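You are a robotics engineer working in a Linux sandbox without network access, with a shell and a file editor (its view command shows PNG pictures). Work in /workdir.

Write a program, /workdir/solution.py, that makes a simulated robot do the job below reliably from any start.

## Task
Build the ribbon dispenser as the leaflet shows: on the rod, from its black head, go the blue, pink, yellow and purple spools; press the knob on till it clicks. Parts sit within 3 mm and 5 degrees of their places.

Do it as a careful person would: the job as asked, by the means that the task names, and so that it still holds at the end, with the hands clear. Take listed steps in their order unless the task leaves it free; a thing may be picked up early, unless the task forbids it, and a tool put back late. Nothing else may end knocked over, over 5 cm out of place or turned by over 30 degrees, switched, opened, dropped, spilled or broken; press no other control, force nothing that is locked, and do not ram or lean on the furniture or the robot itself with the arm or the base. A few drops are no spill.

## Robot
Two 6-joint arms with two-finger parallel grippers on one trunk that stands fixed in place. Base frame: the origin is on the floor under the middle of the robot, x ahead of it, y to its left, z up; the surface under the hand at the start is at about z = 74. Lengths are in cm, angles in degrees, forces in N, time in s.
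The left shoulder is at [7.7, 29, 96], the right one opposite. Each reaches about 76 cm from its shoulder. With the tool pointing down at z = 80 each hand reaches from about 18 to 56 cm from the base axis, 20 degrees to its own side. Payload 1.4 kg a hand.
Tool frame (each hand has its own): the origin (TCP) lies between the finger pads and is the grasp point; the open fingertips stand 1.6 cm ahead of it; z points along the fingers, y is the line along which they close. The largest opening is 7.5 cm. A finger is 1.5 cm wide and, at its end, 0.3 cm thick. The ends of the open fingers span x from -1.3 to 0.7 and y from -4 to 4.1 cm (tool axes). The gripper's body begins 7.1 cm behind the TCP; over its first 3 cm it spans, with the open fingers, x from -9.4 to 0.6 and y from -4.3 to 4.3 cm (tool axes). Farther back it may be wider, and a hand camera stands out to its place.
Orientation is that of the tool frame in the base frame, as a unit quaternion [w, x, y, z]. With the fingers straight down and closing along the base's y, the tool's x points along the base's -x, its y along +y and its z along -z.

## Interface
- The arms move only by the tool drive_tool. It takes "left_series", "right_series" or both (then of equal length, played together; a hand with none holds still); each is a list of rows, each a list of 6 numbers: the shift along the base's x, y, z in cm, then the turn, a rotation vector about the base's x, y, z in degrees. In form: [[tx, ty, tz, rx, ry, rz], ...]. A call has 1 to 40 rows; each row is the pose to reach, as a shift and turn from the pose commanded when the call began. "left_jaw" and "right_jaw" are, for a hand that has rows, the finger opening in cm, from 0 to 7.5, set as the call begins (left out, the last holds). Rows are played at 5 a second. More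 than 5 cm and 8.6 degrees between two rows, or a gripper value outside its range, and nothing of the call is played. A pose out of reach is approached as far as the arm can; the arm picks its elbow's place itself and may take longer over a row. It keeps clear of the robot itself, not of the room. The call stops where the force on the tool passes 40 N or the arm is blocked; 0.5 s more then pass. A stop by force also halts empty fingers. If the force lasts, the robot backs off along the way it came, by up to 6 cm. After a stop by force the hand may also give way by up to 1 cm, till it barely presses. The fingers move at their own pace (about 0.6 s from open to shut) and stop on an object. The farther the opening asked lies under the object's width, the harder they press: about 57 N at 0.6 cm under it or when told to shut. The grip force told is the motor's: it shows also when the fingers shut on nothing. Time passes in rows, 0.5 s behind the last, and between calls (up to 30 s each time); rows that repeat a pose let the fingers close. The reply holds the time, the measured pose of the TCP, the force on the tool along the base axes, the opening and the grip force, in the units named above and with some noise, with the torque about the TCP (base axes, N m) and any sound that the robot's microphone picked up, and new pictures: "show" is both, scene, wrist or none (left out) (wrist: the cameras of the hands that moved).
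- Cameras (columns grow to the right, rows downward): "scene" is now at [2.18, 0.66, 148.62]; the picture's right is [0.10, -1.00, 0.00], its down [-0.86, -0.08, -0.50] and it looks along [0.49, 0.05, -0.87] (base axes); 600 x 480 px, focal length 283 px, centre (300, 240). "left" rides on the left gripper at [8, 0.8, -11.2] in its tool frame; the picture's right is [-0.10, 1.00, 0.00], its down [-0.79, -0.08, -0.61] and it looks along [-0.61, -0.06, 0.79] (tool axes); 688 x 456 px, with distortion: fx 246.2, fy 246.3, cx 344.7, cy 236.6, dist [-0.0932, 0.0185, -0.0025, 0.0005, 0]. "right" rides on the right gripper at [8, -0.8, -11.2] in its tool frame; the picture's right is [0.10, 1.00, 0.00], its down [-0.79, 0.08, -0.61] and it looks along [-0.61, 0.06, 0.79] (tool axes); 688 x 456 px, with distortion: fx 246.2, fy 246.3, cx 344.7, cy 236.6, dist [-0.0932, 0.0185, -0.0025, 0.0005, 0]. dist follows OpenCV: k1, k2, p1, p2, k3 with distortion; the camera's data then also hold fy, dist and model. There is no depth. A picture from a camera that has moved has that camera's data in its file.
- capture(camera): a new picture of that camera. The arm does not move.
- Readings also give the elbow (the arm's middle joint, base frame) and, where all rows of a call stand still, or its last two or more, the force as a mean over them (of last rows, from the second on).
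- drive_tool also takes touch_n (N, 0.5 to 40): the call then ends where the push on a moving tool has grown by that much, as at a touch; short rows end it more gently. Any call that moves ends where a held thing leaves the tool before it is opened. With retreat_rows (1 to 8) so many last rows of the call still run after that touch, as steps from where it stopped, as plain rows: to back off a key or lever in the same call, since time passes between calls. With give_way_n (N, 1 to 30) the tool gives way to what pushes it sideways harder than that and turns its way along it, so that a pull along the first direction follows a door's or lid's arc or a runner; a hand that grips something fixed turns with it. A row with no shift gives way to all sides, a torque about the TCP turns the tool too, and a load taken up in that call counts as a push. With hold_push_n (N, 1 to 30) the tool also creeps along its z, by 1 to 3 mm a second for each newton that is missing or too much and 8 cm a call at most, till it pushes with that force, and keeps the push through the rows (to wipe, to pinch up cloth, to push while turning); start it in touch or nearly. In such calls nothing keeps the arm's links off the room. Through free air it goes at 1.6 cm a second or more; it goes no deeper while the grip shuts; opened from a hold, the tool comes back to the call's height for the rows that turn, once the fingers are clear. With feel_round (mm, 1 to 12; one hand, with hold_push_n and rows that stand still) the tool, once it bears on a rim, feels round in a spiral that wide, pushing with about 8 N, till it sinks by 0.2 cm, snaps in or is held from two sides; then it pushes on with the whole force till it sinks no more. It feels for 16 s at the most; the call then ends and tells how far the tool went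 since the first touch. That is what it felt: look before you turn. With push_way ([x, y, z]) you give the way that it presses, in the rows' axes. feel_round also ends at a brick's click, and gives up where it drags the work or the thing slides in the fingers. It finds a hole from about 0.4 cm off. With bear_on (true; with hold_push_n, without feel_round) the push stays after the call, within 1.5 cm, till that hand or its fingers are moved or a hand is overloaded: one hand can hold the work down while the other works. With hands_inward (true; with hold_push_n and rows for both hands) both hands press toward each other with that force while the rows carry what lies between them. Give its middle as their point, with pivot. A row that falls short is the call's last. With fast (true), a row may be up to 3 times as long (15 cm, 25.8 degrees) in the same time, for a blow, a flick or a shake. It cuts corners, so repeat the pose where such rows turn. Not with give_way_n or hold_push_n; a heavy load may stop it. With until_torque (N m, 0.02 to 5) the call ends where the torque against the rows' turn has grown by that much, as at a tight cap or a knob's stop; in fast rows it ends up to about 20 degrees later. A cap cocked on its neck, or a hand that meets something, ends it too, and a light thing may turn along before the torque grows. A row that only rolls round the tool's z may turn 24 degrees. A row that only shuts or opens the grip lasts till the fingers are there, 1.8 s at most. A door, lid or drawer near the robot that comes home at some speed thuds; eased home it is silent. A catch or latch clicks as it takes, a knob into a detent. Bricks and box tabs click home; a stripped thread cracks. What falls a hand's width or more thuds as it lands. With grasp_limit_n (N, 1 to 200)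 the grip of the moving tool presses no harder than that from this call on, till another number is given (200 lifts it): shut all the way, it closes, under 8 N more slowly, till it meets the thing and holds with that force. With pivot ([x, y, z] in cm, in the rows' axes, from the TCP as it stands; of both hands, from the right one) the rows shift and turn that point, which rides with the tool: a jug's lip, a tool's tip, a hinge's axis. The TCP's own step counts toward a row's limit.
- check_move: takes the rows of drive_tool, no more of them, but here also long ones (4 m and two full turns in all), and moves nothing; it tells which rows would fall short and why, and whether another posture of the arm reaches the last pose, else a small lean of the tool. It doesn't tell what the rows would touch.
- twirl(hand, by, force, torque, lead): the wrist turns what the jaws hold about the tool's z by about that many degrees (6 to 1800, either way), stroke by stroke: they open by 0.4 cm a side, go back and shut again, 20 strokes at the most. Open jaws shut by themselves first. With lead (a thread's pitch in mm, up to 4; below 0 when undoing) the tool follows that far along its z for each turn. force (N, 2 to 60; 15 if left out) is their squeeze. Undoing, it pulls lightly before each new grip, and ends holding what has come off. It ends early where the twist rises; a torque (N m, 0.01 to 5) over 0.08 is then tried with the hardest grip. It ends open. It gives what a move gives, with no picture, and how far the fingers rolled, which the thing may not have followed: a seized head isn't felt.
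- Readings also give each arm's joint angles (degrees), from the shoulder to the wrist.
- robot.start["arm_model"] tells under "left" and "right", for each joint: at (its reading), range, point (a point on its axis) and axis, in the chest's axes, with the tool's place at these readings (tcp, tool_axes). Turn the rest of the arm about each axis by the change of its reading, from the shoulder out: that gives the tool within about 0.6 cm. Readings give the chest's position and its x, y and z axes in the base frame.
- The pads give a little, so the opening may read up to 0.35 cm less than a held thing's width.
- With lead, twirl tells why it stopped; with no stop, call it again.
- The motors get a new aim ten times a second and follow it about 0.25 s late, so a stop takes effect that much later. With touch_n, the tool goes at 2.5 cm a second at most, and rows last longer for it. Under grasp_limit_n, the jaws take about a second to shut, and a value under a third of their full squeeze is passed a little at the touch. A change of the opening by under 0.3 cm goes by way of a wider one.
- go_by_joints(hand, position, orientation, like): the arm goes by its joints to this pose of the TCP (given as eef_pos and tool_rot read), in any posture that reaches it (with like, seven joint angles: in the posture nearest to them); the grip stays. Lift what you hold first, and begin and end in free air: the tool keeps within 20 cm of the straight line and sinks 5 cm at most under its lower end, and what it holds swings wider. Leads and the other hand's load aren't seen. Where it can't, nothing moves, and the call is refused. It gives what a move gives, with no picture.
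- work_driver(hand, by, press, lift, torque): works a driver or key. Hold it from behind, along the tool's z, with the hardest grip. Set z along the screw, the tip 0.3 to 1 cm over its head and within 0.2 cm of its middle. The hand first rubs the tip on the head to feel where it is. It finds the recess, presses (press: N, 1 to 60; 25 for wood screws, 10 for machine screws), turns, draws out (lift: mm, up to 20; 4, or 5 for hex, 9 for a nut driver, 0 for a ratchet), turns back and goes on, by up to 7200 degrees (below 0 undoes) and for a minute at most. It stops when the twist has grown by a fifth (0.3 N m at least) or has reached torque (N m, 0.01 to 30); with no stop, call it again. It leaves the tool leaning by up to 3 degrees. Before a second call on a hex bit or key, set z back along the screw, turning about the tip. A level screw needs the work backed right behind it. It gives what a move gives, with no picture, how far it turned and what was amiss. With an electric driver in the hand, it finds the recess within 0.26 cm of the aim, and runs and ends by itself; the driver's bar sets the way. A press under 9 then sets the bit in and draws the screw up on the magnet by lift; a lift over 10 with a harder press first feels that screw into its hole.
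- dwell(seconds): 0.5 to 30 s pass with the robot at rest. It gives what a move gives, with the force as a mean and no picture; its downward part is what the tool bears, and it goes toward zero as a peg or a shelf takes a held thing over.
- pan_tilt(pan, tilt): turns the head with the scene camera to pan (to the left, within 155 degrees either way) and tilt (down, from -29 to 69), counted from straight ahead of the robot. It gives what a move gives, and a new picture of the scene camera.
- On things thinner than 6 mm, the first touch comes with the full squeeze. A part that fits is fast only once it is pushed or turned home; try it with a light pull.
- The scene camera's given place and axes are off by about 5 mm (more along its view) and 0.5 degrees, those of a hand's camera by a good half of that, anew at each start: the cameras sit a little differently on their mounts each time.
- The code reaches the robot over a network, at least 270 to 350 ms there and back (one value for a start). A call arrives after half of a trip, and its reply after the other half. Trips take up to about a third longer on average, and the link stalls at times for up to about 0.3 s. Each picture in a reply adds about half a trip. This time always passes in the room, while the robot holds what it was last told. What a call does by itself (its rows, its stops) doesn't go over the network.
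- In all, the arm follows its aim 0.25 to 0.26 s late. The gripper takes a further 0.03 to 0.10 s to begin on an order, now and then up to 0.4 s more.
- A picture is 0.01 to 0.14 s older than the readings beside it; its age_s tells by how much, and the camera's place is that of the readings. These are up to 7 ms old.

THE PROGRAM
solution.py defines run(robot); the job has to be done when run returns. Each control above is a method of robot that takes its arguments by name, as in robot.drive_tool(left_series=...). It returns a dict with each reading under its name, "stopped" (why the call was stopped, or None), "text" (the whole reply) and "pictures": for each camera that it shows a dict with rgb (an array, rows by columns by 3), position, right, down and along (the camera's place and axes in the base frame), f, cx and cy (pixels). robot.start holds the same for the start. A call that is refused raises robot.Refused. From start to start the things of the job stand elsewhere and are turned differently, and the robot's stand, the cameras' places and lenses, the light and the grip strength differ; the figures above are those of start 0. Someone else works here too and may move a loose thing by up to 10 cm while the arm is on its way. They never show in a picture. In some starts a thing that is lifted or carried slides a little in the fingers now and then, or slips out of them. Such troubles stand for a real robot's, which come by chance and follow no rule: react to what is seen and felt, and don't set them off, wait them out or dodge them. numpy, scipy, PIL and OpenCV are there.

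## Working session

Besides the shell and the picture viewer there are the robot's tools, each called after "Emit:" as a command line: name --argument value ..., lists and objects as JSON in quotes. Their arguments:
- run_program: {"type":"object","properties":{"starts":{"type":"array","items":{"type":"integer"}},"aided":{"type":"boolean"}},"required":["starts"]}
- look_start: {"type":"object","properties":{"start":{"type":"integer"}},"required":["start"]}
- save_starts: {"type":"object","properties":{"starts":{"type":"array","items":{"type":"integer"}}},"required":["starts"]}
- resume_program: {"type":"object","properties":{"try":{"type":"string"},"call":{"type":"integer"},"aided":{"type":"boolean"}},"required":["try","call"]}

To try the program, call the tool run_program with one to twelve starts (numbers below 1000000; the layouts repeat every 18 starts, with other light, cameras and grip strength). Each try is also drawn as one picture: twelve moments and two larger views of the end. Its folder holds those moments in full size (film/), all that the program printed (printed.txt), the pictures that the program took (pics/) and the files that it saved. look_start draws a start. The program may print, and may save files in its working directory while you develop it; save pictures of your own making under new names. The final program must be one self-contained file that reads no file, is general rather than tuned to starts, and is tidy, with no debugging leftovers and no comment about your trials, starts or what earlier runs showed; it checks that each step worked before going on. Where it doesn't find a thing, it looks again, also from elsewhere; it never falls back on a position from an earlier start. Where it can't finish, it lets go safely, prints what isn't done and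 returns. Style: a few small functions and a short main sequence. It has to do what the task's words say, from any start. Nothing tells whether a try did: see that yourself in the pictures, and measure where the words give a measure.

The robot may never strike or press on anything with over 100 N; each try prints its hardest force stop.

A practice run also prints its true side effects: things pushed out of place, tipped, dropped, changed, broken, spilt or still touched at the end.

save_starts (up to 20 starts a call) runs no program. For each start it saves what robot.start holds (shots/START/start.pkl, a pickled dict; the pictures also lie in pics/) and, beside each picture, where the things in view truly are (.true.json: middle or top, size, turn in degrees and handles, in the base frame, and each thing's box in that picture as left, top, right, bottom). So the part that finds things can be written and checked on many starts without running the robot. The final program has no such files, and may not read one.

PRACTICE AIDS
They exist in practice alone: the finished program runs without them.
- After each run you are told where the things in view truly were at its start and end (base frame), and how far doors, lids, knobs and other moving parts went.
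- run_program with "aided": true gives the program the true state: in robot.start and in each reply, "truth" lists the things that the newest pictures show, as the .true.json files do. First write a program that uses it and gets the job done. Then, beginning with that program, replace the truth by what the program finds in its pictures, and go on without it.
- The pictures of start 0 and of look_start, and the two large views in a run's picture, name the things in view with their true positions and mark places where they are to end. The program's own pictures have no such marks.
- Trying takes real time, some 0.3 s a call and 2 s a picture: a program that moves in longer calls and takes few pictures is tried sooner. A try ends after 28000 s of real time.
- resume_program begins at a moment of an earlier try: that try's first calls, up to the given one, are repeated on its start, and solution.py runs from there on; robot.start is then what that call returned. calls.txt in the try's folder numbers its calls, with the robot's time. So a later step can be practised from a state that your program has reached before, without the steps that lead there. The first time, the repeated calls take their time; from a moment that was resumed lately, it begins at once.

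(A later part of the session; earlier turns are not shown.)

```bash
cd /workdir; python3 -c "
import json,pickle,numpy as np
for s in range(18):
    T={}
    for c in ['scene','left','right']:
        for t in json.load(open(f'shots/{s}/pics/000_{c}.true.json'))['things']:
            T[(t['name'],tuple(t.get('centre',[])))]=t
    print(s,end=' | ')
    for t in sorted(T.values(),key=lambda t:t['name']):
        if 'shirt' in t['name'] or 'napk' in t['name']: continue
        print(t['name'].replace('dispenser ','')[:4],t['centre'][:2],int(t.get('yaw')),end=' ')
    print()
"
python3 -c "
from PIL import Image
im=Image.open('shots/5/pics/000_scene.png').crop((150,90,420,290)); im.resize((1620,1200),Image.LANCZOS).save('v.png')"
```

```text
0 | blue [46.0, -25.0] -90 base [45.0, 0.0] -90 hand [35.5, 2.0] -90 leaf [65.4, -4.3] -89 upri [45.0, 16.5] -90 upri [45.0, 22.5] -90 pink [37.5, -16.0] -90 purp [37.5, -25.0] -90 red  [35.5, -10.0] -90 ribb [41.5, 0.0] -90 stee [35.7, 23.1] 0 yell [46.0, -16.0] -90 
1 | blue [56.0, -35.0] -90 base [55.0, -10.0] -90 hand [45.5, -8.0] -90 leaf [74.7, -13.8] -93 upri [55.0, 6.5] -90 upri [55.0, 12.5] -90 pink [47.5, -26.0] -90 purp [47.5, -35.0] -90 red  [45.5, -20.0] -90 ribb [51.5, -10.0] -90 stee [45.7, 13.1] 0 yell [56.0, -26.0] -90 
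2 | blue [51.0, -35.0] -90 base [50.0, -10.0] -90 hand [40.5, -8.0] -90 upri [50.0, 6.5] -90 upri [50.0, 12.5] -90 pink [42.5, -26.0] -90 purp [42.5, -35.0] -90 red  [40.5, -20.0] -90 ribb [46.5, -10.0] -90 stee [40.7, 13.1] 0 yell [51.0, -26.0] -90 
3 | blue [51.0, -25.0] -90 base [50.0, 0.0] -90 hand [40.5, 2.0] -90 upri [50.0, 16.5] -90 upri [50.0, 22.5] -90 pink [42.5, -16.0] -90 purp [42.5, -25.0] -90 red  [31.1, 5.0] 178 ribb [46.5, 0.0] -90 stee [40.7, 23.1] 0 yell [51.0, -16.0] -90 
4 | blue [46.0, -20.0] -90 base [45.0, 5.0] -90 hand [35.5, 7.0] -90 leaf [67.1, 4.0] -93 upri [45.0, 21.5] -90 upri [45.0, 27.5] -90 pink [37.5, -11.0] -90 purp [37.5, -20.0] -90 red  [35.5, -5.0] -90 ribb [41.5, 5.0] -90 stee [35.7, 28.2] 0 yell [46.0, -11.0] -90 
5 | blue [56.0, -20.0] -90 hand [45.5, 7.0] -90 upri [55.0, 21.5] -90 upri [55.0, 27.5] -90 pink [47.5, -11.0] -90 purp [47.5, -20.0] -90 red  [45.5, -5.0] -90 stee [45.7, 28.1] 0 yell [56.0, -11.0] -90 
6 | blue [41.0, -20.0] -90 base [40.0, 5.0] -90 hand [30.5, 7.0] -90 leaf [59.9, 4.7] -93 upri [40.0, 21.5] -90 upri [40.0, 27.5] -90 pink [32.5, -11.0] -90 purp [32.5, -20.0] -90 red  [30.5, -5.0] -90 ribb [36.5, 5.0] -90 stee [30.7, 28.1] 0 yell [41.0, -11.0] -90 
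7 | blue [51.0, -15.0] -90 base [50.0, 10.0] -90 hand [40.5, 12.0] -90 leaf [73.5, 17.7] -87 upri [50.0, 26.5] -90 upri [50.0, 32.5] -90 pink [42.5, -6.0] -90 purp [42.5, -15.0] -90 red  [40.5, 0.0] -90 ribb [46.5, 10.0] -90 stee [40.7, 33.2] 0 yell [51.0, -6.0] -90 
8 | blue [46.0, -30.0] -90 base [45.0, -5.0] -90 hand [35.5, -3.0] -90 upri [45.0, 11.5] -90 upri [45.0, 17.5] -90 pink [37.5, -21.0] -90 purp [37.5, -30.0] -90 red  [35.5, -15.0] -90 ribb [41.5, -5.0] -90 stee [35.7, 18.1] 0 yell [46.0, -21.0] -90 
9 | blue [51.0, -20.0] -90 base [50.0, 5.0] -90 hand [40.5, 7.0] -90 leaf [71.3, 9.4] -91 upri [50.0, 21.5] -90 upri [50.0, 27.5] -90 pink [42.5, -11.0] -90 purp [42.5, -20.0] -90 red  [40.5, -5.0] -90 ribb [46.5, 5.0] -90 stee [40.7, 28.2] 0 yell [51.0, -11.0] -90 
10 | blue [41.0, -15.0] -90 base [40.0, 10.0] -90 hand [30.5, 12.0] -90 leaf [63.8, 21.5] -85 upri [40.0, 26.5] -90 upri [40.0, 32.5] -90 pink [32.5, -6.0] -90 purp [32.5, -15.0] -90 red  [30.5, 0.0] -90 ribb [36.5, 10.0] -90 stee [30.7, 33.1] 0 yell [41.0, -6.0] -90 
11 | blue [51.0, -15.0] -90 hand [40.5, 12.0] -90 upri [50.0, 26.5] -90 upri [50.0, 32.5] -90 pink [42.5, -6.0] -90 purp [42.5, -15.0] -90 red  [40.5, 0.0] -90 stee [40.7, 33.1] 0 yell [51.0, -6.0] -90 
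12 | blue [51.0, -25.0] -90 base [50.0, 0.0] -90 hand [40.5, 2.0] -90 upri [50.0, 16.5] -90 upri [50.0, 22.5] -90 pink [42.5, -16.0] -90 purp [42.5, -25.0] -90 red  [40.5, -10.0] -90 ribb [46.5, 0.0] -90 stee [40.7, 23.1] 0 yell [51.0, -16.0] -90 
13 | blue [41.0, -15.0] -90 base [40.0, 10.0] -90 hand [21.3, 22.6] 86 leaf [62.2, 1.8] -93 upri [40.0, 26.5] -90 upri [40.0, 32.5] -90 pink [32.5, -6.0] -90 purp [32.5, -15.0] -90 red  [30.5, 0.0] -90 ribb [36.5, 10.0] -90 stee [30.7, 33.1] 0 yell [41.0, -6.0] -90 
14 | blue [56.0, -20.0] -90 hand [45.5, 7.0] -90 upri [55.0, 21.5] -90 upri [55.0, 27.5] -90 pink [47.5, -11.0] -90 purp [47.5, -20.0] -90 red  [45.5, -5.0] -90 stee [45.7, 28.1] 0 yell [56.0, -11.0] -90 
15 | blue [56.0, -20.0] -90 base [55.0, 5.0] -90 hand [45.5, 7.0] -90 upri [55.0, 21.5] -90 upri [55.0, 27.5] -90 pink [47.5, -11.0] -90 purp [47.5, -20.0] -90 red  [45.5, -5.0] -90 ribb [51.5, 5.0] -90 stee [45.7, 28.2] 0 yell [56.0, -11.0] -90 
16 | blue [51.0, -20.0] -90 base [50.0, 5.0] -90 hand [40.5, 7.0] -90 upri [50.0, 21.5] -90 upri [50.0, 27.5] -90 pink [42.5, -11.0] -90 purp [42.5, -20.0] -90 red  [40.5, -5.0] -90 ribb [46.5, 5.0] -90 stee [40.7, 28.1] 0 yell [51.0, -11.0] -90 
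17 | blue [46.0, -15.0] -90 base [45.0, 10.0] -90 hand [35.5, 12.0] -90 leaf [70.2, 3.4] -98 upri [45.0, 26.5] -90 upri [45.0, 32.5] -90 pink [37.5, -6.0] -90 purp [37.5, -15.0] -90 red  [35.5, 0.0] -90 ribb [41.5, 10.0] -90 stee [35.7, 33.2] 0 yell [46.0, -6.0] -90 
```

View /workdir/v.png

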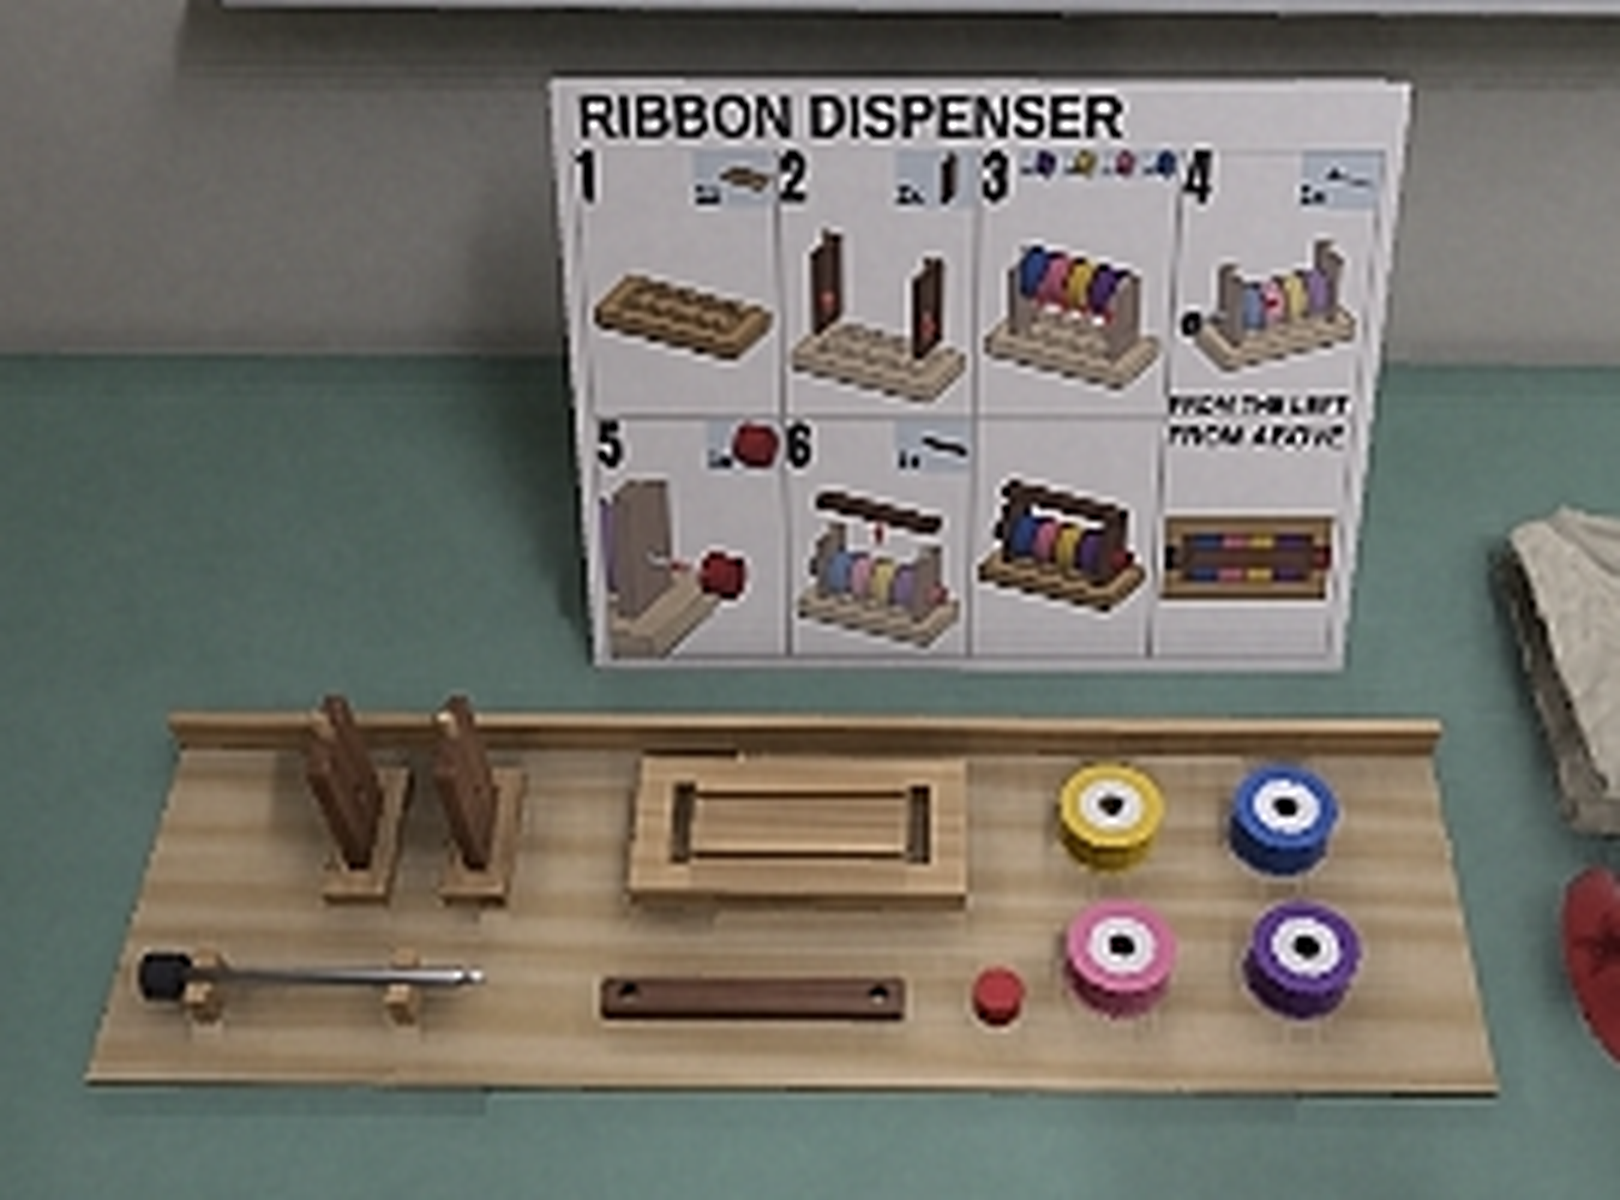

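```bash
cd /workdir; mkdir -p dev; cat > dev/kin.py <<'E'
import numpy as np, pickle
from scipy.spatial.transform import Rotation as Rot
def rot(v): return Rot.from_rotvec(np.radians(np.asarray(v,float))).as_matrix()
DOWN=np.diag([-1.,1,-1])
class Kin:
    def __init__(s,m,chest=(0,0,96)):
        s.at=np.array(m['at']);s.rng=np.array(m['range']);s.pt=np.array(m['point'])+chest;s.ax=np.array(m['axis'])
        s.tcp=np.array(m['tcp'])+chest;s.R=np.array(m['tool_axes']).T
    def fk(s,q,jac=False):
        R=np.eye(3);t=np.zeros(3);A=[];P=[]
        for i in range(7):
            A.append(R@s.ax[i]);P.append(R@s.pt[i]+t)
            r=rot(s.ax[i]*(q[i]-s.at[i]))
            t=t+R@(s.pt[i]-r@s.pt[i]);R=R@r
        p=R@s.tcp+t;Rt=R@s.R
        if jac:
            A=np.array(A);P=np.array(P)
            return p,Rt,np.vstack([np.cross(A,p-P).T*np.pi/180,A.T]),P
        return p,Rt
    def ik(s,p,R,q=None):
        q=np.array(s.at if q is None else q,float)
        for i in range(60):
            p1,R1,J,_=s.fk(q,True)
            e=np.r_[p-p1,np.degrees(Rot.from_matrix(R@R1.T).as_rotvec())]
            W=np.array([1,1,1,.3,.3,.3])
            if np.linalg.norm(e*W)<1e-3:break
            J=J*W[:,None]
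            dq=np.linalg.solve(J.T@J+1e-3*np.eye(7),J.T@(e*W))
            dq*=min(1,15/np.abs(dq).max())
            q=np.clip(q+dq,s.rng[:,0],s.rng[:,1])
        return q,np.linalg.norm(e*W)
def load(s=0):
    d=pickle.load(open(f'/workdir/shots/{s}/start.pkl','rb'))
    return {h:Kin(d['arm_model'][h]) for h in('left','right')}
E
cat > solution.py <<'E'
import numpy as np, pickle, os, sys
from scipy.spatial.transform import Rotation as Rot
def rot(v): return Rot.from_rotvec(np.radians(np.asarray(v,float))).as_matrix()
def rv(R): return np.degrees(Rot.from_matrix(R).as_rotvec())
DOWN=np.diag([-1.,1,-1])
LOG=[]
class Arm:
    def __init__(s,robot,h):
        s.r=robot;s.h=h;s.read(robot.start);s.cp=s.p.copy();s.cR=s.R.copy()
    def read(s,d):
        s.d=d;s.p=np.array(d[s.h+'_eef_pos']);s.R=Rot.from_quat(d[s.h+'_tool_rot'],scalar_first=True).as_matrix()
    def go(s,p,R,show='none',jaw=None,**k):
        dp=np.array(p)-s.cp;w=rv(R@s.cR.T)
        n=int(max(np.linalg.norm(dp)/3,np.linalg.norm(w)/7))+1
        rows=[list(np.r_[dp,w]*(i+1)/n) for i in range(n)];rows+=[rows[-1]]*2
        a={s.h+'_series':rows,'show':show,**k}
        if jaw is not None:a[s.h+'_jaw']=jaw
        d=s.r.drive_tool(**a);s.read(d);s.cp=np.array(p,float);s.cR=R
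        print(s.h,p,'err',np.round(s.p-s.cp,2),np.round(rv(s.R@R.T),2),d['stopped'],d[s.h+'_ft_force'],d[s.h+'_joint angles'])
        LOG.append(d);return d
def run(robot):
    print(os.getcwd(),os.listdir('.'),os.path.exists('/workdir/dev/kin.py'))
    print([k for k in robot.start]); print(robot.start.get('truth'))
    L=Arm(robot,'left');R=Arm(robot,'right')
    R.go([30,-35,97],DOWN)
    d=L.go([52,-2,92],rot([0,-35,0])@DOWN,'wrist');print(d['text'])
    L.go([45,0,90],DOWN,'wrist')
    L.go([46,0,82],DOWN,'wrist')
    L.go([46,0,82],rot([0,20,0])@DOWN,'wrist')
    L.go([45,1,82],rot([0,0,-90])@DOWN,'wrist')
    L.go([45,-5,81],rot([0,0,-90])@DOWN,'wrist')
    L.go([36,2,81],DOWN,'wrist')
    L.go([36,-10,80],DOWN,'wrist')
    L.go([33,0,92],DOWN)
    L.go([45,19.5,90],DOWN,'wrist')
    L.go([45,22.5,89],rot([0,0,-90])@DOWN,'wrist')
    L.go([45,33,89],rot([-30,0,0])@rot([0,0,-90])@DOWN,'wrist')
    L.go([45,29,81],rot([-40,0,0])@rot([0,0,-90])@DOWN,'wrist')
    L.go([45,33,89],rot([-30,0,0])@rot([0,0,-90])@DOWN)
    L.go([34,23,90],DOWN)
    L.go([34,23,82],DOWN,'wrist')
    L.go([30,30,97],DOWN)
    R.go([38,-16,82],DOWN,'wrist')
    R.go([38,-16,82],rot([0,0,90])@DOWN,'wrist')
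    R.go([37.5,-27,81],rot([40,0,0])@rot([0,0,90])@DOWN,'both')
    R.go([30,-35,97],DOWN)
    pickle.dump(LOG,open('log.pkl','wb'))
E
```

```text
(no output)
```

Emit:
run_program --starts '[0]' --aided true

```text
start 0: the program ran to its end; ended at 61 s after 22 calls; force stops 0; side effects: none; picture: runs/003_start0/film.png
truly, at the start (base frame, cm): dispenser upright middle [45.0, 16.5, 80.0], turned -90.0 degrees; dispenser upright middle [45.0, 22.5, 80.0], turned -90.0 degrees; blue ribbon spool middle [46.0, -25.0, 75.9], turned -90.0 degrees; pink ribbon spool middle [37.5, -16.0, 75.9], turned -90.0 degrees; yellow ribbon spool middle [46.0, -16.0, 75.9], turned -90.0 degrees; purple ribbon spool middle [37.5, -25.0, 75.9], turned -90.0 degrees; steel spool rod middle [35.7, 23.1, 76.6], turned 0.0 degrees; dispenser handle middle [35.5, 2.0, 75.2], turned -90.0 degrees; red rod knob middle [35.5, -10.0, 75.5], turned -90.0 degrees; ribbon project board middle [41.5, 0.0, 75.5], turned -90.0 degrees; dispenser base middle [45.0, 0.0, 76.1], turned -90.0 degrees; dispenser leaflet middle [65.4, -4.3, 87.3], turned -89.0 degrees; red napkin middle [36.4, -49.5, 75.7], its own corners [[42.9, -39.8, 74.5], [38.7, -46.4, 74.0], [28.7, -59.0, 74.1], [40.9, -48.3, 77.8]], 28% lying open; folded cream t-shirt middle [57.3, -49.3, 77.1], turned -89.0 degrees; folded cream t-shirt middle [56.6, -48.8, 75.0], turned -91.0 degrees
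truly, at the end (base frame, cm): dispenser upright middle [45.0, 16.5, 80.0], turned -90.0 degrees; dispenser upright middle [45.0, 22.5, 80.0], turned -90.0 degrees; blue ribbon spool middle [46.0, -25.0, 75.9], turned -90.0 degrees; pink ribbon spool middle [37.5, -16.0, 75.9], turned -90.0 degrees; yellow ribbon spool middle [46.0, -16.0, 75.9], turned -90.0 degrees; purple ribbon spool middle [37.5, -25.0, 75.9], turned -90.0 degrees; steel spool rod middle [35.7, 23.1, 76.6], turned 0.0 degrees; dispenser handle middle [35.5, 2.0, 75.2], turned -90.0 degrees; red rod knob middle [35.5, -10.0, 75.5], turned -90.0 degrees; red napkin middle [36.4, -49.5, 75.7], its own corners [[42.9, -39.8, 74.5], [38.7, -46.4, 74.0], [28.7, -59.0, 74.1], [40.9, -48.3, 77.8]], 28% lying open; ribbon project board middle [41.5, 0.0, 75.5], turned -90.0 degrees; dispenser base middle [45.0, 0.0, 76.1], turned -90.0 degrees; folded cream t-shirt middle [57.3, -49.3, 77.1], turned -89.0 degrees; folded cream t-shirt middle [56.6, -48.8, 75.0], turned -91.0 degrees
79.7, 101.8, 35.1]
left [46, 0, 82] err [ 3.79 -1.05  1.36] [  0.12 -19.58   0.35] None [0.0, 0.4, 0.7] [36.3, 62.0, 0.0, 43.7, 58.5, 101.6, 35.0]
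left [46, 0, 82] err [ 3.81 -1.08  1.34] [ -0.07 -34.59   0.25] None [-0.2, 0.0, -0.2] [35.3, 74.4, 0.0, 18.7, 74.9, 98.3, 34.6]
left [45, 1, 82] err [ 3.74 -0.97  1.13] [-33.54  -0.33   0.49] None [-2.2, 0.6, 0.1] [29.8, 50.5, 0.0, 67.9, 42.9, 61.5, -54.9]
left [45, -5, 81] err [ 3.61 -1.05  1.16] [-34.28   0.08  -0.66] None [-2.2, 1.4, -0.2] [35.4, 59.4, 0.0, 53.8, 45.5, 62.5, -49.9]
left [36, 2, 81] err [ 3.78 -1.    1.01] [ -0.58 -33.72  -0.47] None [1.5, -1.0, -0.7] [45.6, 31.6, 0.0, 104.6, 18.3, 112.8, 39.9]
left [36, -10, 80] err [ 3.54 -1.1   1.08] [ -0.47 -33.72  -0.47] None [-1.1, 2.2, -0.8] [55.7, 52.5, 0.0, 69.4, 37.0, 116.9, 50.1]
left [33, 0, 92] err [ 3.99 -1.16  0.89] [ -0.12 -34.19   0.35] None [1.1, -1.3, -0.4] [50.9, 23.0, 0.0, 90.8, 43.0, 115.8, 45.8]
left [45, 19.5, 90] err [ 3.32 -0.9   1.17] [  0.12 -33.61   0.35] None [-0.8, 0.3, 0.7] [17.3, 18.6, 0.0, 102.0, 27.0, 99.7, 14.8]
left [45, 22.5, 89] err [ 3.72 -0.92  1.12] [-33.62   0.08   0.16] None [-2.6, -0.1, -0.1] [3.8, 36.0, 0.0, 75.9, 65.5, 56.5, -85.2]
left [45, 33, 89] err [ 3.67 -3.41  0.97] [-26.1   -0.24   0.06] None [-1.5, -1.2, -1.3] [-14.4, 47.9, 0.0, 64.6, 87.5, 36.4, -114.6]
left [45, 29, 81] err [ 3.65 -3.41  0.96] [-26.28   0.29   0.07] None [-2.2, -0.3, 1.1] [-12.0, 56.9, 0.0, 72.8, 75.6, 26.4, -117.6]
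left [45, 33, 89] err [ 3.84 -3.59  0.67] [-27.01  -0.5   -0.29] None [0.5, 0.1, -0.7] [-14.4, 48.6, 0.0, 64.5, 87.5, 35.6, -115.5]
left [34, 23, 90] err [ 3.76 -3.59  0.98] [ -0.12 -26.71  -0.58] None [-0.8, 1.1, -0.2] [20.5, 2.1, 0.0, 119.9, 32.7, 98.8, 17.9]
left [34, 23, 82] err [ 3.53 -3.58  1.14] [  0.   -26.35  -0.58] None [-0.1, 0.2, 0.6] [20.7, 10.4, 0.0, 130.6, 14.0, 98.9, 18.2]
left [30, 30, 97] err [ 3.66 -3.58  0.89] [  0.23 -26.71   0.  ] None [0.3, -0.2, -0.1] [8.7, -13.4, 0.0, 117.9, 49.0, 94.2, 7.7]
right [38, -16, 82] err [-0.18  0.04  0.18] [0.34 0.23 0.23] None [-0.6, -0.8, -0.7] [21.0, 33.6, 0.0, 98.1, 48.3, 89.6, 20.8]
right [38, -16, 82] err [-0.08  0.02 -0.12] [-0.32  0.49 -0.32] None [1.4, -0.6, -0.1] [29.9, 30.5, 0.0, 103.8, 46.2, 90.0, -59.7]
right [37.5, -27, 81] err [ 0.   -0.11  0.06] [-0.67  0.26 -0.25] None [-1.0, -0.6, 0.2] [-7.7, 24.7, 0.0, 118.1, 43.4, 51.1, -99.5]
right [30, -35, 97] err [0.01 0.14 0.04] [ 0.46 -0.11  0.34] None [0.8, -0.2, 0.3] [-9.9, 3.4, 0.0, 103.2, 73.2, 89.6, -10.2]
```

```bash
cd /workdir; ls runs/003_start0 runs/003_start0/pics; head -c 7000 runs/003_start0/printed.txt | cut -c1-700; head -5 runs/003_start0/calls.txt | cut -c1-400
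```

```text
runs/003_start0:
calls.txt
film
film.png
log.pkl
pics
printed.txt
solution.py

runs/003_start0/pics:
000_left.json
000_left.png
000_right.json
000_right.png
000_scene.json
000_scene.png
002_left.json
002_left.png
004_left.json
004_left.png
005_left.json
005_left.png
006_left.json
006_left.png
007_left.json
007_left.png
009_left.json
009_left.png
010_left.json
010_left.png
012_left.json
012_left.png
014_left.json
014_left.png
016_left.json
016_left.png
017_left.json
017_left.png
019_left.json
019_left.png
023_left.json
023_left.png
025_right.json
025_right.png
027_right.json
027_right.png
028_right.json
028_right.png
028_scene.json
028_scene.png
/workdir/runs/003_start0 ['.link', 'solution.py', 'printed.txt', 'pics'] True
['stopped', 'text', 'time', 'left_eef_pos', 'left_tool_rot', 'left_ft_force', 'left_torque', 'left_width', 'left_gripper_force', 'left_joint angles', 'left_elbow', 'right_eef_pos', 'right_tool_rot', 'right_ft_force', 'right_torque', 'right_width', 'right_gripper_force', 'right_joint angles', 'right_elbow', 'chest position', 'chest axes', 'head pan, tilt', 'truth', 'pictures', 'arm_model']
[{'name': 'dispenser upright', 'centre': [45.0, 16.5, 80.0], 'size': [1.0, 5.0, 10.4], 'yaw': -90.0, 'tilt': 0, 'foot_top_z': [74.8, 85.2]}, {'name': 'dispenser upright', 'centre': [45.0, 22.5, 80.0], 'size': [1.0, 5.0, 10.4], 'yaw': -90.0, 'tilt': 0, 'foot_top_z': [74.8, 85.2]}, {'name': 'blue ribbon spool', 'centre': [46.0, -25.0, 75.9], 'size': [5.2, 5.2, 2.6], 'yaw': -90.0, 'tilt': 0, 'foot_top_z': [74.6, 77.2]}, {'name': 'pink ribbon spool', 'centre': [37.5, -16.0, 75.9], 'size': [5.2, 5.2, 2.6], 'yaw': -90.0, 'tilt': 0, 'foot_top_z': [74.6, 77.2]}, {'name': 'yellow ribbon spool', 'centre': [46.0, -16.0, 75.9], 'size': [5.2, 5.2, 2.6], 'yaw': -90.0, 'tilt':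 0, 'foot_top_z': [74.6, 77.2]
right [30, -35, 97] err [-0.17 -0.18  0.  ] [ 0.    0.34 -0.34] None [1.8, -0.4, 1.2] [-10.4, 3.6, 0.0, 103.3, 73.5, 90.1, -10.1]
left [52, -2, 92] err [ 0.1  -0.05 -0.02] [-0.11  0.2  -0.03] None [-3.1, 2.6, -0.9] [38.5, 51.7, 0.0, 46.8, 52.8, 110.7, 33.2]
time: 5.5
left_eef_pos: [52.1, -2.05, 91.98]
left_tool_rot: [0.299, 0.0, 0.954, -0.001]
left_ft_force: [-3.1, 2.6, -0.9]
left_mean force: [-1.5, 2.18, -0.59]
left_torque: [-0.02, 0.03, 0.02]
left_width: 7.51
left_gripper_force: 0.1
left_joint angles: [38.5, 51.7, 0.0, 46.8, 52.8, 110.7, 33.2]
left_elbow: [23.8, 15.81, 112.3]
right_eef_pos: [29.83, -35.17, 96.99]
right_tool_rot: [-0.003, 0.003, 1.0, 0.0]
right_ft_force: [1.3, 0.0, 1.0]
right_mean force: [0.9, 0.11, 0.1]
right_torque: [-0.04, -0.03, -0.01]
right_width: 7.51
right_gripper_force: 0.0
right_joint angles: [-10.4, 3.6, 0.0, 103.3, 73.5, 90.1, -10.1]
right_elbow: [9.6, -30.7, 122.3]
left joints allow a turn about the tool's z of: [150.0, -80.0]
chest position: [-0.02, -0.0, 96.0]
chest axes: [[1.0, 0.0, 0.0], [0.0, 1.0, 0.0], [0.0, 0.0, 1.0]]
head pan, tilt: [5.6, 60.2]
left [45, 0, 90] err [ 3.88 -1.2   1.26] [  0.   -19.92  -0.23] None [-0.2, 0.1, 1.1] [37.0, 65.3, 0.0, 18.8, 79.7, 101.8, 35.1]
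left [46, 0, 82] err [ 3.79 -1.05  1.36] [  0.12 -19.58   0.35] None [0.0, 0.4, 0.7] [36.3, 62.0, 0.0, 43.7, 58.5, 101.6, 35.0]
left [46, 0, 82] err [ 3.81 -1.08  1.34] [ -0.07 -34.59   0.25] None [-0.2, 0.0, -0.2] [35.3, 74.4, 0.0, 18.7, 74.9, 98.3, 34.6]
left [45, 1, 82] err [ 3.74 -0.97  1.13] [-33.54  -0.33   0.49] None [-2.2, 0.6, 0.1] [29.8, 50.5, 0.0, 67.9, 42.9, 61.5, -54.9]
left [45, -5, 81] err [ 3.61 -1.05  1.16] [-34.28   0.08  -0.66] None [-2.2, 1.4, -0.2] [35.4, 59.4, 0.0, 53.8, 45.5, 62.5, -49.9]
left [36, 2, 81] err [ 3.78 -1.    1.01] [ -0.58 -33.72  -0.47] None [1.5, -1.0, -0.7] [45.6, 31.6, 0.0, 104.6, 18.3, 112.8, 39.9]
left [36, -10, 80] err [ 3.54 -1.1   1.08] [ -0.47 -33.72  -0.47] None [-1.1, 2.2, -0.8] [55.7, 52.5, 0.0, 69.4, 37.0, 116.9, 50.1]
left [33, 0, 92] err [ 3.99 -1.16  0.89] [ -0.12 -34.19   0.35] None [1.1, -1.3, -0.4] [50.9, 23.0, 0.0, 90.8, 43.0, 115.8, 45.8]
left [45, 19.5, 90] err [ 3.32 -0.9   1.17] [  0.12 -33.61   0.35] None [-0.8, 0.3, 0.7] [17.3, 18.6, 0.0, 102.0, 27.0, 99.7, 14.8]
left [45, 22.5, 89] err [ 3.72 -0.92  1.12] [-33.62   0.08   0.16] None [-2.6, -0.1, -0.1] [3.8, 36.0, 0.0, 75.9, 65.5, 56.5, -85.2]
left [45, 33, 89] err [ 3.67 -3.41  0.97] [-26.1   -0.24   0.06] None [-1.5, -1.2, -1.3] [-14.4, 47.9, 0.0, 64.6, 87.5, 36.4, -114.6]
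left [45, 29, 81] err [ 3.65 -3.41  0.96] [-26.28   0.29   0.07] None [-2.2, -0.3, 1.1] [-12.0, 56.9, 0.0, 72.8, 75.6, 26.4, -117.6]
left [45, 33, 89] err [ 3.84 -3.59  0.67] [-27.01  -0.5   -0.29] None [0.5, 0.1, -0.7] [-14.4, 48.6, 0.0, 64.5, 87.5, 35.6, -115.5]
left [34, 23, 90] err [ 3.76 -3.59  0.98] [ -0.12 -26.71  -0.58] None [-0.8, 1.1, -0.2] [20.5, 2.1, 0.0, 119.9, 32.7, 98.8, 17.9]
left [34, 23, 82] err [ 3.53 -3.58  1.14] [  0.   -26.35  -0.58] None [-0.1, 0.2, 0.6] [20.7, 10.4, 0.0, 130.6, 14.0, 98.9, 18.2]
left [30, 30, 97] err [ 3.66 -3.58  0.89] [  0.23 -26.71   0.  ] None [0.3, -0.2, -0.1] [8.7, -13.4, 0.0, 117.9, 49.0, 94.2, 7.7]
right [38, -16, 82] err [-0.18  0.04  0.18] [0.34 0.23 0.23] None [-0.6, -0.8, -0.7] [21.0, 33.6, 0.0, 98.1, 48.3, 89.6, 20.8]
right [38, -16, 82] err [-0.08  0.02 -0.12] [-0.32  0.49 -0.32] None [1.4, -0.6, -0.1] [29.9, 30.5, 0.0, 103.8, 46.2, 90.0, -59.7]
right [37.5, -27, 81] err [ 0.   -0.11  0.06] [-0.67  0.26 -0.25] None [-1.0, -0.6, 0.2] [-7.7, 24.7, 0.0, 118.1, 43.4, 51.1, -99.5]
right [30, -35, 97] err [0.01 0.14 0.04] [ 0.46 -0.11  0.34] None [0.8, -0.2, 0.3] [-9.9, 3.4, 0.0, 103.2, 73.2, 89.6, -10.2]
1 2.3 s drive_tool
2 5.5 s drive_tool
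3 7.1 s drive_tool
4 9.0 s drive_tool
5 10.4 s drive_tool
```

View /workdir/runs/003_start0/film.png

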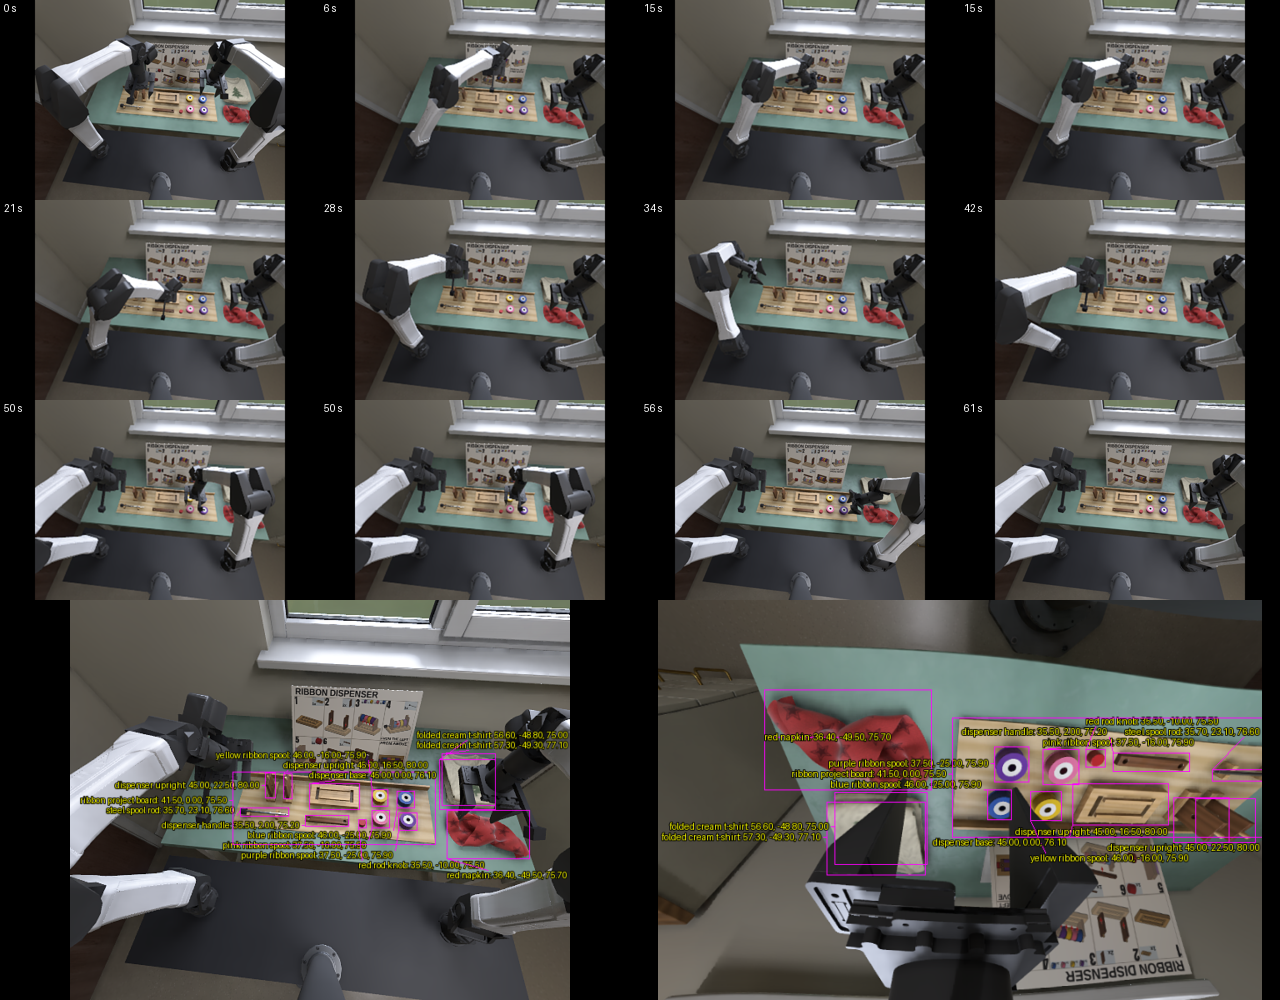

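```bash
cd /workdir; cat > dev/mont.py <<'E'
import sys
from PIL import Image, ImageDraw
def mont(files,out='/workdir/v.png',cols=3,scale=1,flip=False):
    ims=[Image.open(f).convert('RGB') if isinstance(f,str) else Image.fromarray(f) for f in files]
    w=int(max(i.width for i in ims)*scale);h=int(max(i.height for i in ims)*scale)
    cols=min(cols,len(ims))
    W=Image.new('RGB',(w*cols,h*((len(ims)+cols-1)//cols)))
    for k,i in enumerate(ims):
        if flip:i=i.rotate(180)
        i=i.resize((int(i.width*scale),int(i.height*scale)),Image.LANCZOS)
        if isinstance(files[k],str): ImageDraw.Draw(i).text((3,3),files[k].split('/')[-1],fill=(255,255,0))
        W.paste(i,((k%cols)*w,(k//cols)*h))
    W.save(out)
if __name__=='__main__':
    mont(sys.argv[3:],cols=int(sys.argv[1]),scale=float(sys.argv[2]))
E
cd runs/003_start0/pics; python3 /workdir/dev/mont.py 3 1 004_left.png 006_left.png 007_left.png 009_left.png 010_left.png 012_left.png 016_left.png 017_left.png 023_left.png 025_right.png 027_right.png 028_right.png
```

```text
(no output)
```

View /workdir/v.png

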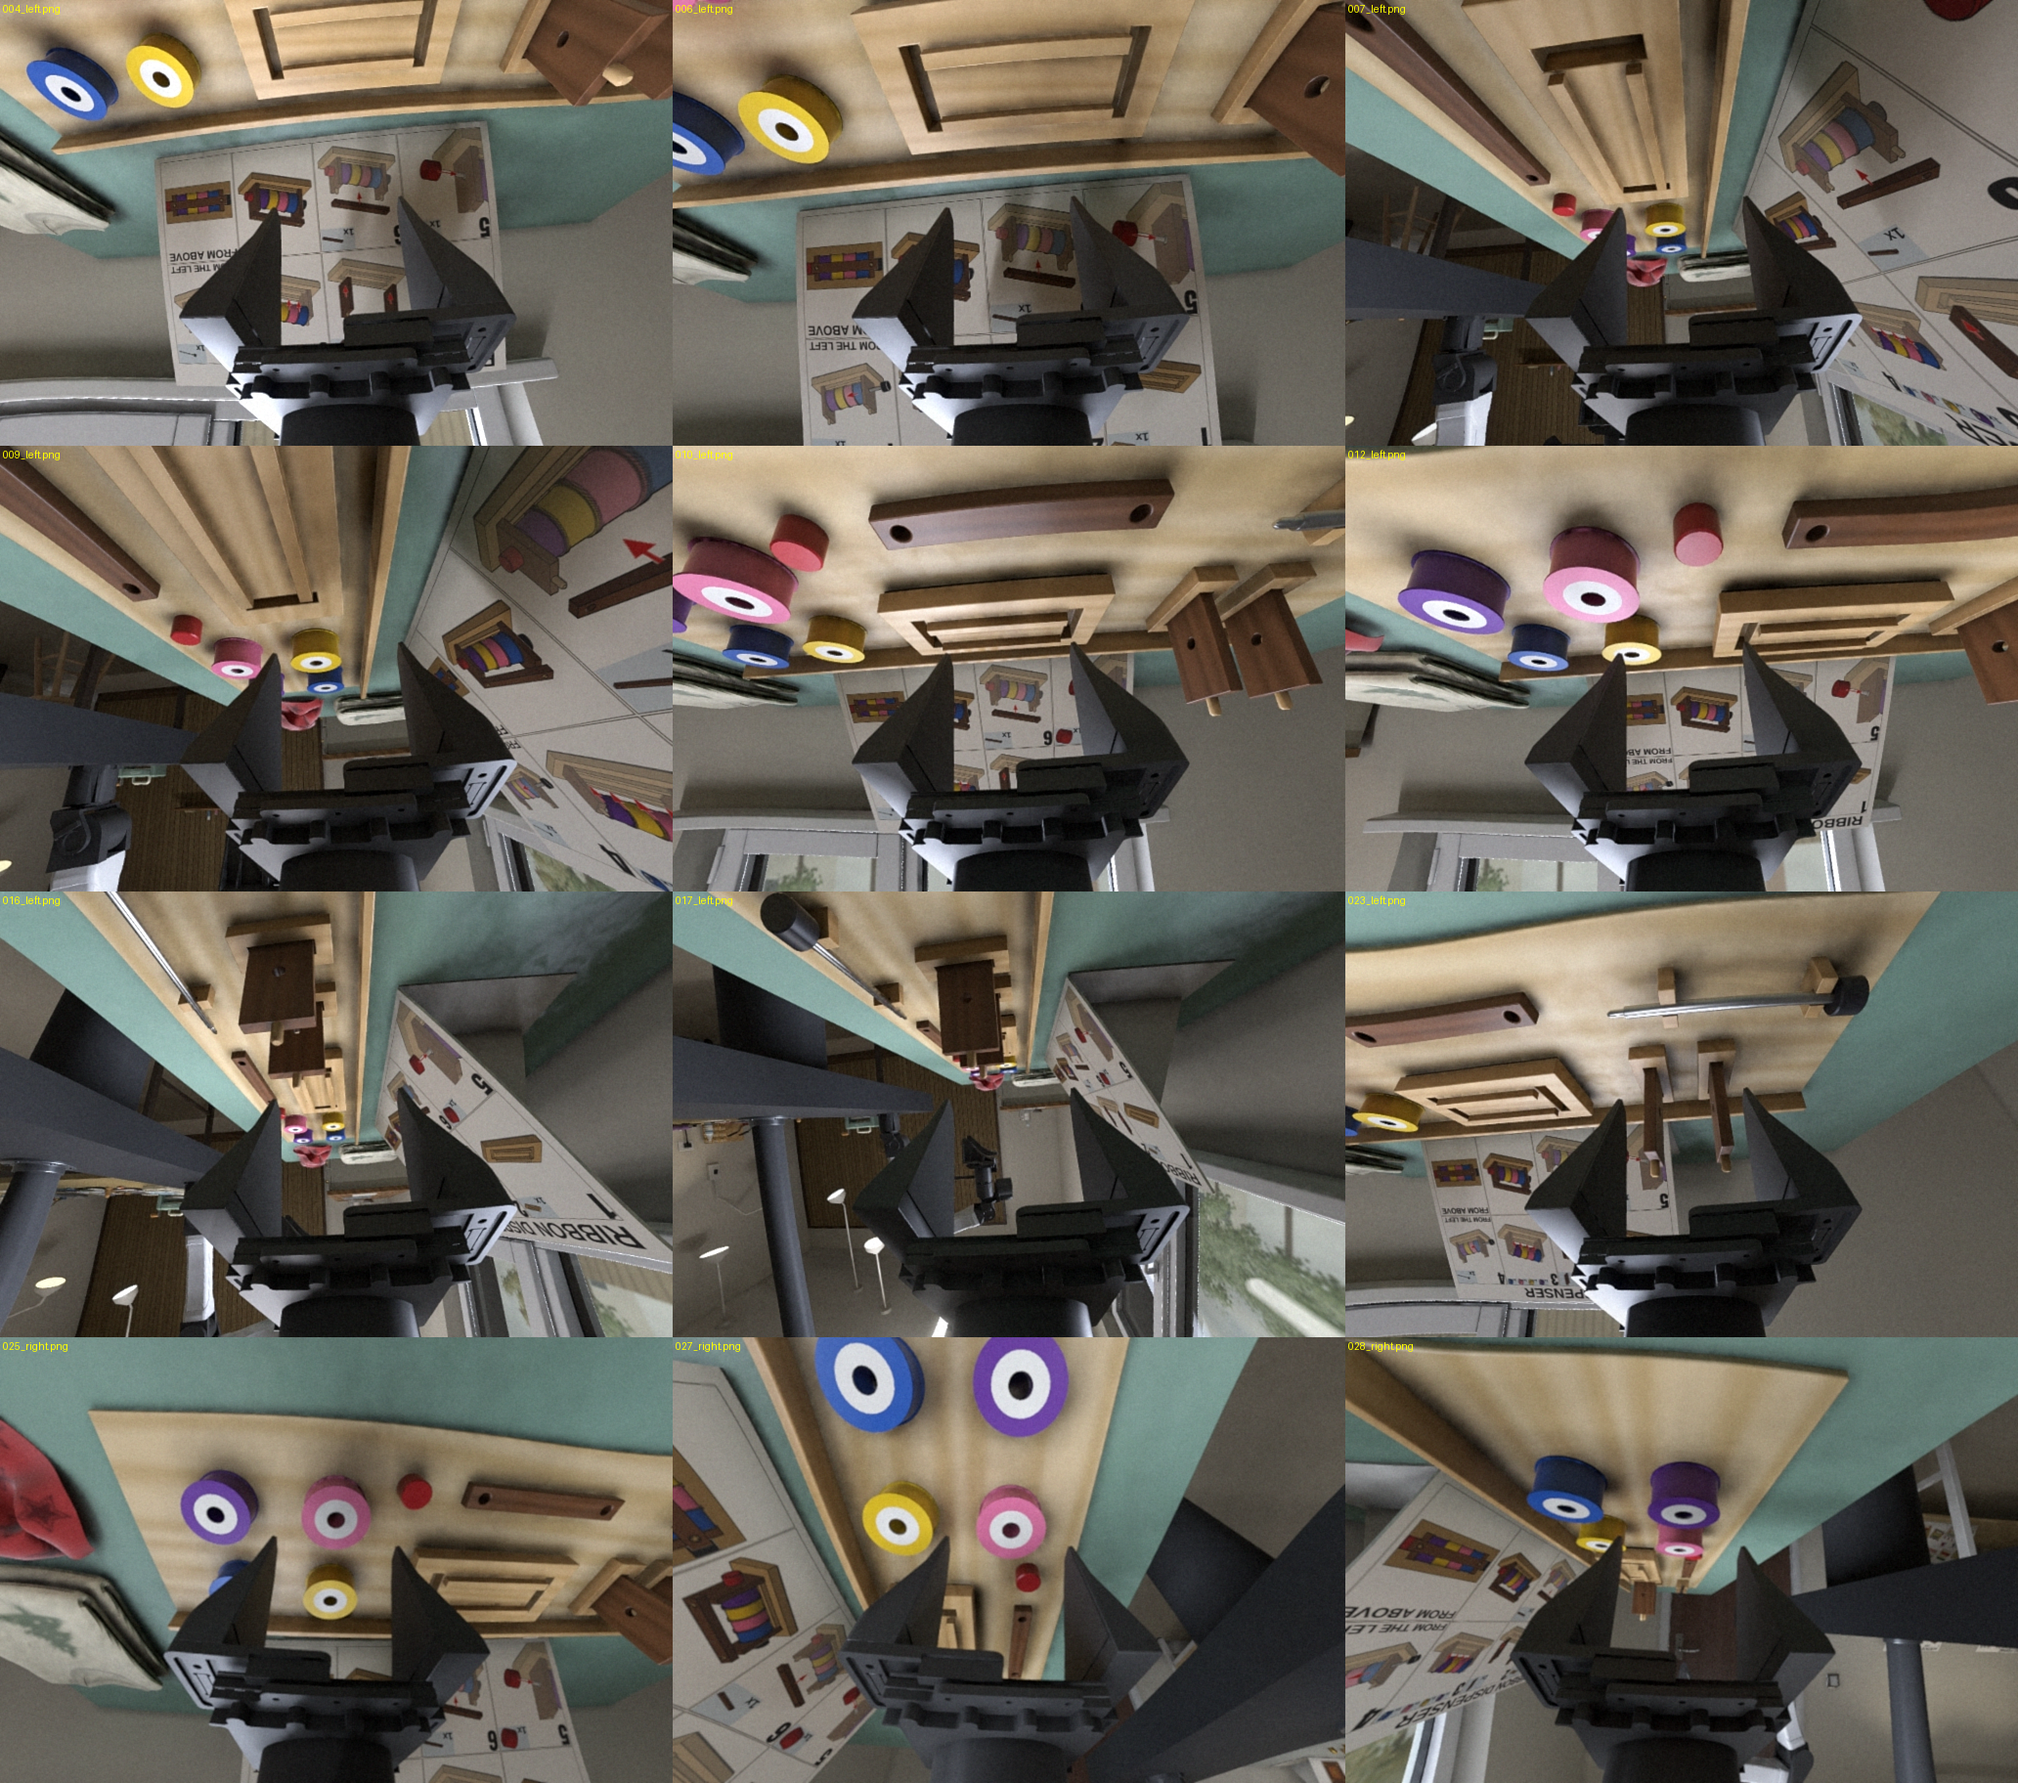

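```bash
cd /workdir; cat > /tmp/a.py <<'E'
import cv2,json,numpy as np,sys
sys.path.insert(0,'dev')
from mont import mont
out=[]
for n in ['002_left','023_left','025_right','009_left']:
    im=cv2.imread(f'runs/003_start0/pics/{n}.png')[...,::-1];c=json.load(open(f'runs/003_start0/pics/{n}.json'))
    K=np.array([[c['f'],0,c['cx']],[0,c['fy'],c['cy']],[0,0,1]])
    K2=np.array([[300,0,500],[0,300,330],[0,0,1.]])
    m=cv2.initUndistortRectifyMap(K,np.array(c['dist']),None,K2,(1000,660),cv2.CV_32FC1)
    out.append(cv2.remap(im,*m,cv2.INTER_CUBIC))
mont(out,cols=2,flip=True)
E
python3 /tmp/a.py; for s in 1 2 3; do cat shots/$s/pics/000_left.json; echo; done
```

```text
{"position": [21.07, 42.38, 107.93], "right": [0.092, 0.9957, 0.0118], "down": [0.7875, -0.08, 0.6111], "along": [0.6094, -0.047, -0.7914], "f": 246.2, "cx": 344.7, "cy": 236.6, "fy": 246.3, "dist": [-0.0932, 0.0185, -0.0025, 0.0005, 0], "model": "radial", "age_s": 0.043}
{"position": [21.29, 41.71, 111.38], "right": [0.0926, 0.9956, 0.0081], "down": [0.788, -0.0782, 0.6106], "along": [0.6087, -0.0502, -0.7919], "f": 246.2, "cx": 344.7, "cy": 236.6, "fy": 246.3, "dist": [-0.0932, 0.0185, -0.0025, 0.0005, 0], "model": "radial", "age_s": 0.093}
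{"position": [26.09, 20.6, 108.14], "right": [0.1032, 0.9946, -0.007], "down": [0.7868, -0.0773, 0.6124], "along": [0.6085, -0.0687, -0.7906], "f": 246.2, "cx": 344.7, "cy": 236.6, "fy": 246.3, "dist": [-0.0932, 0.0185, -0.0025, 0.0005, 0], "model": "radial", "age_s": 0.024}
```

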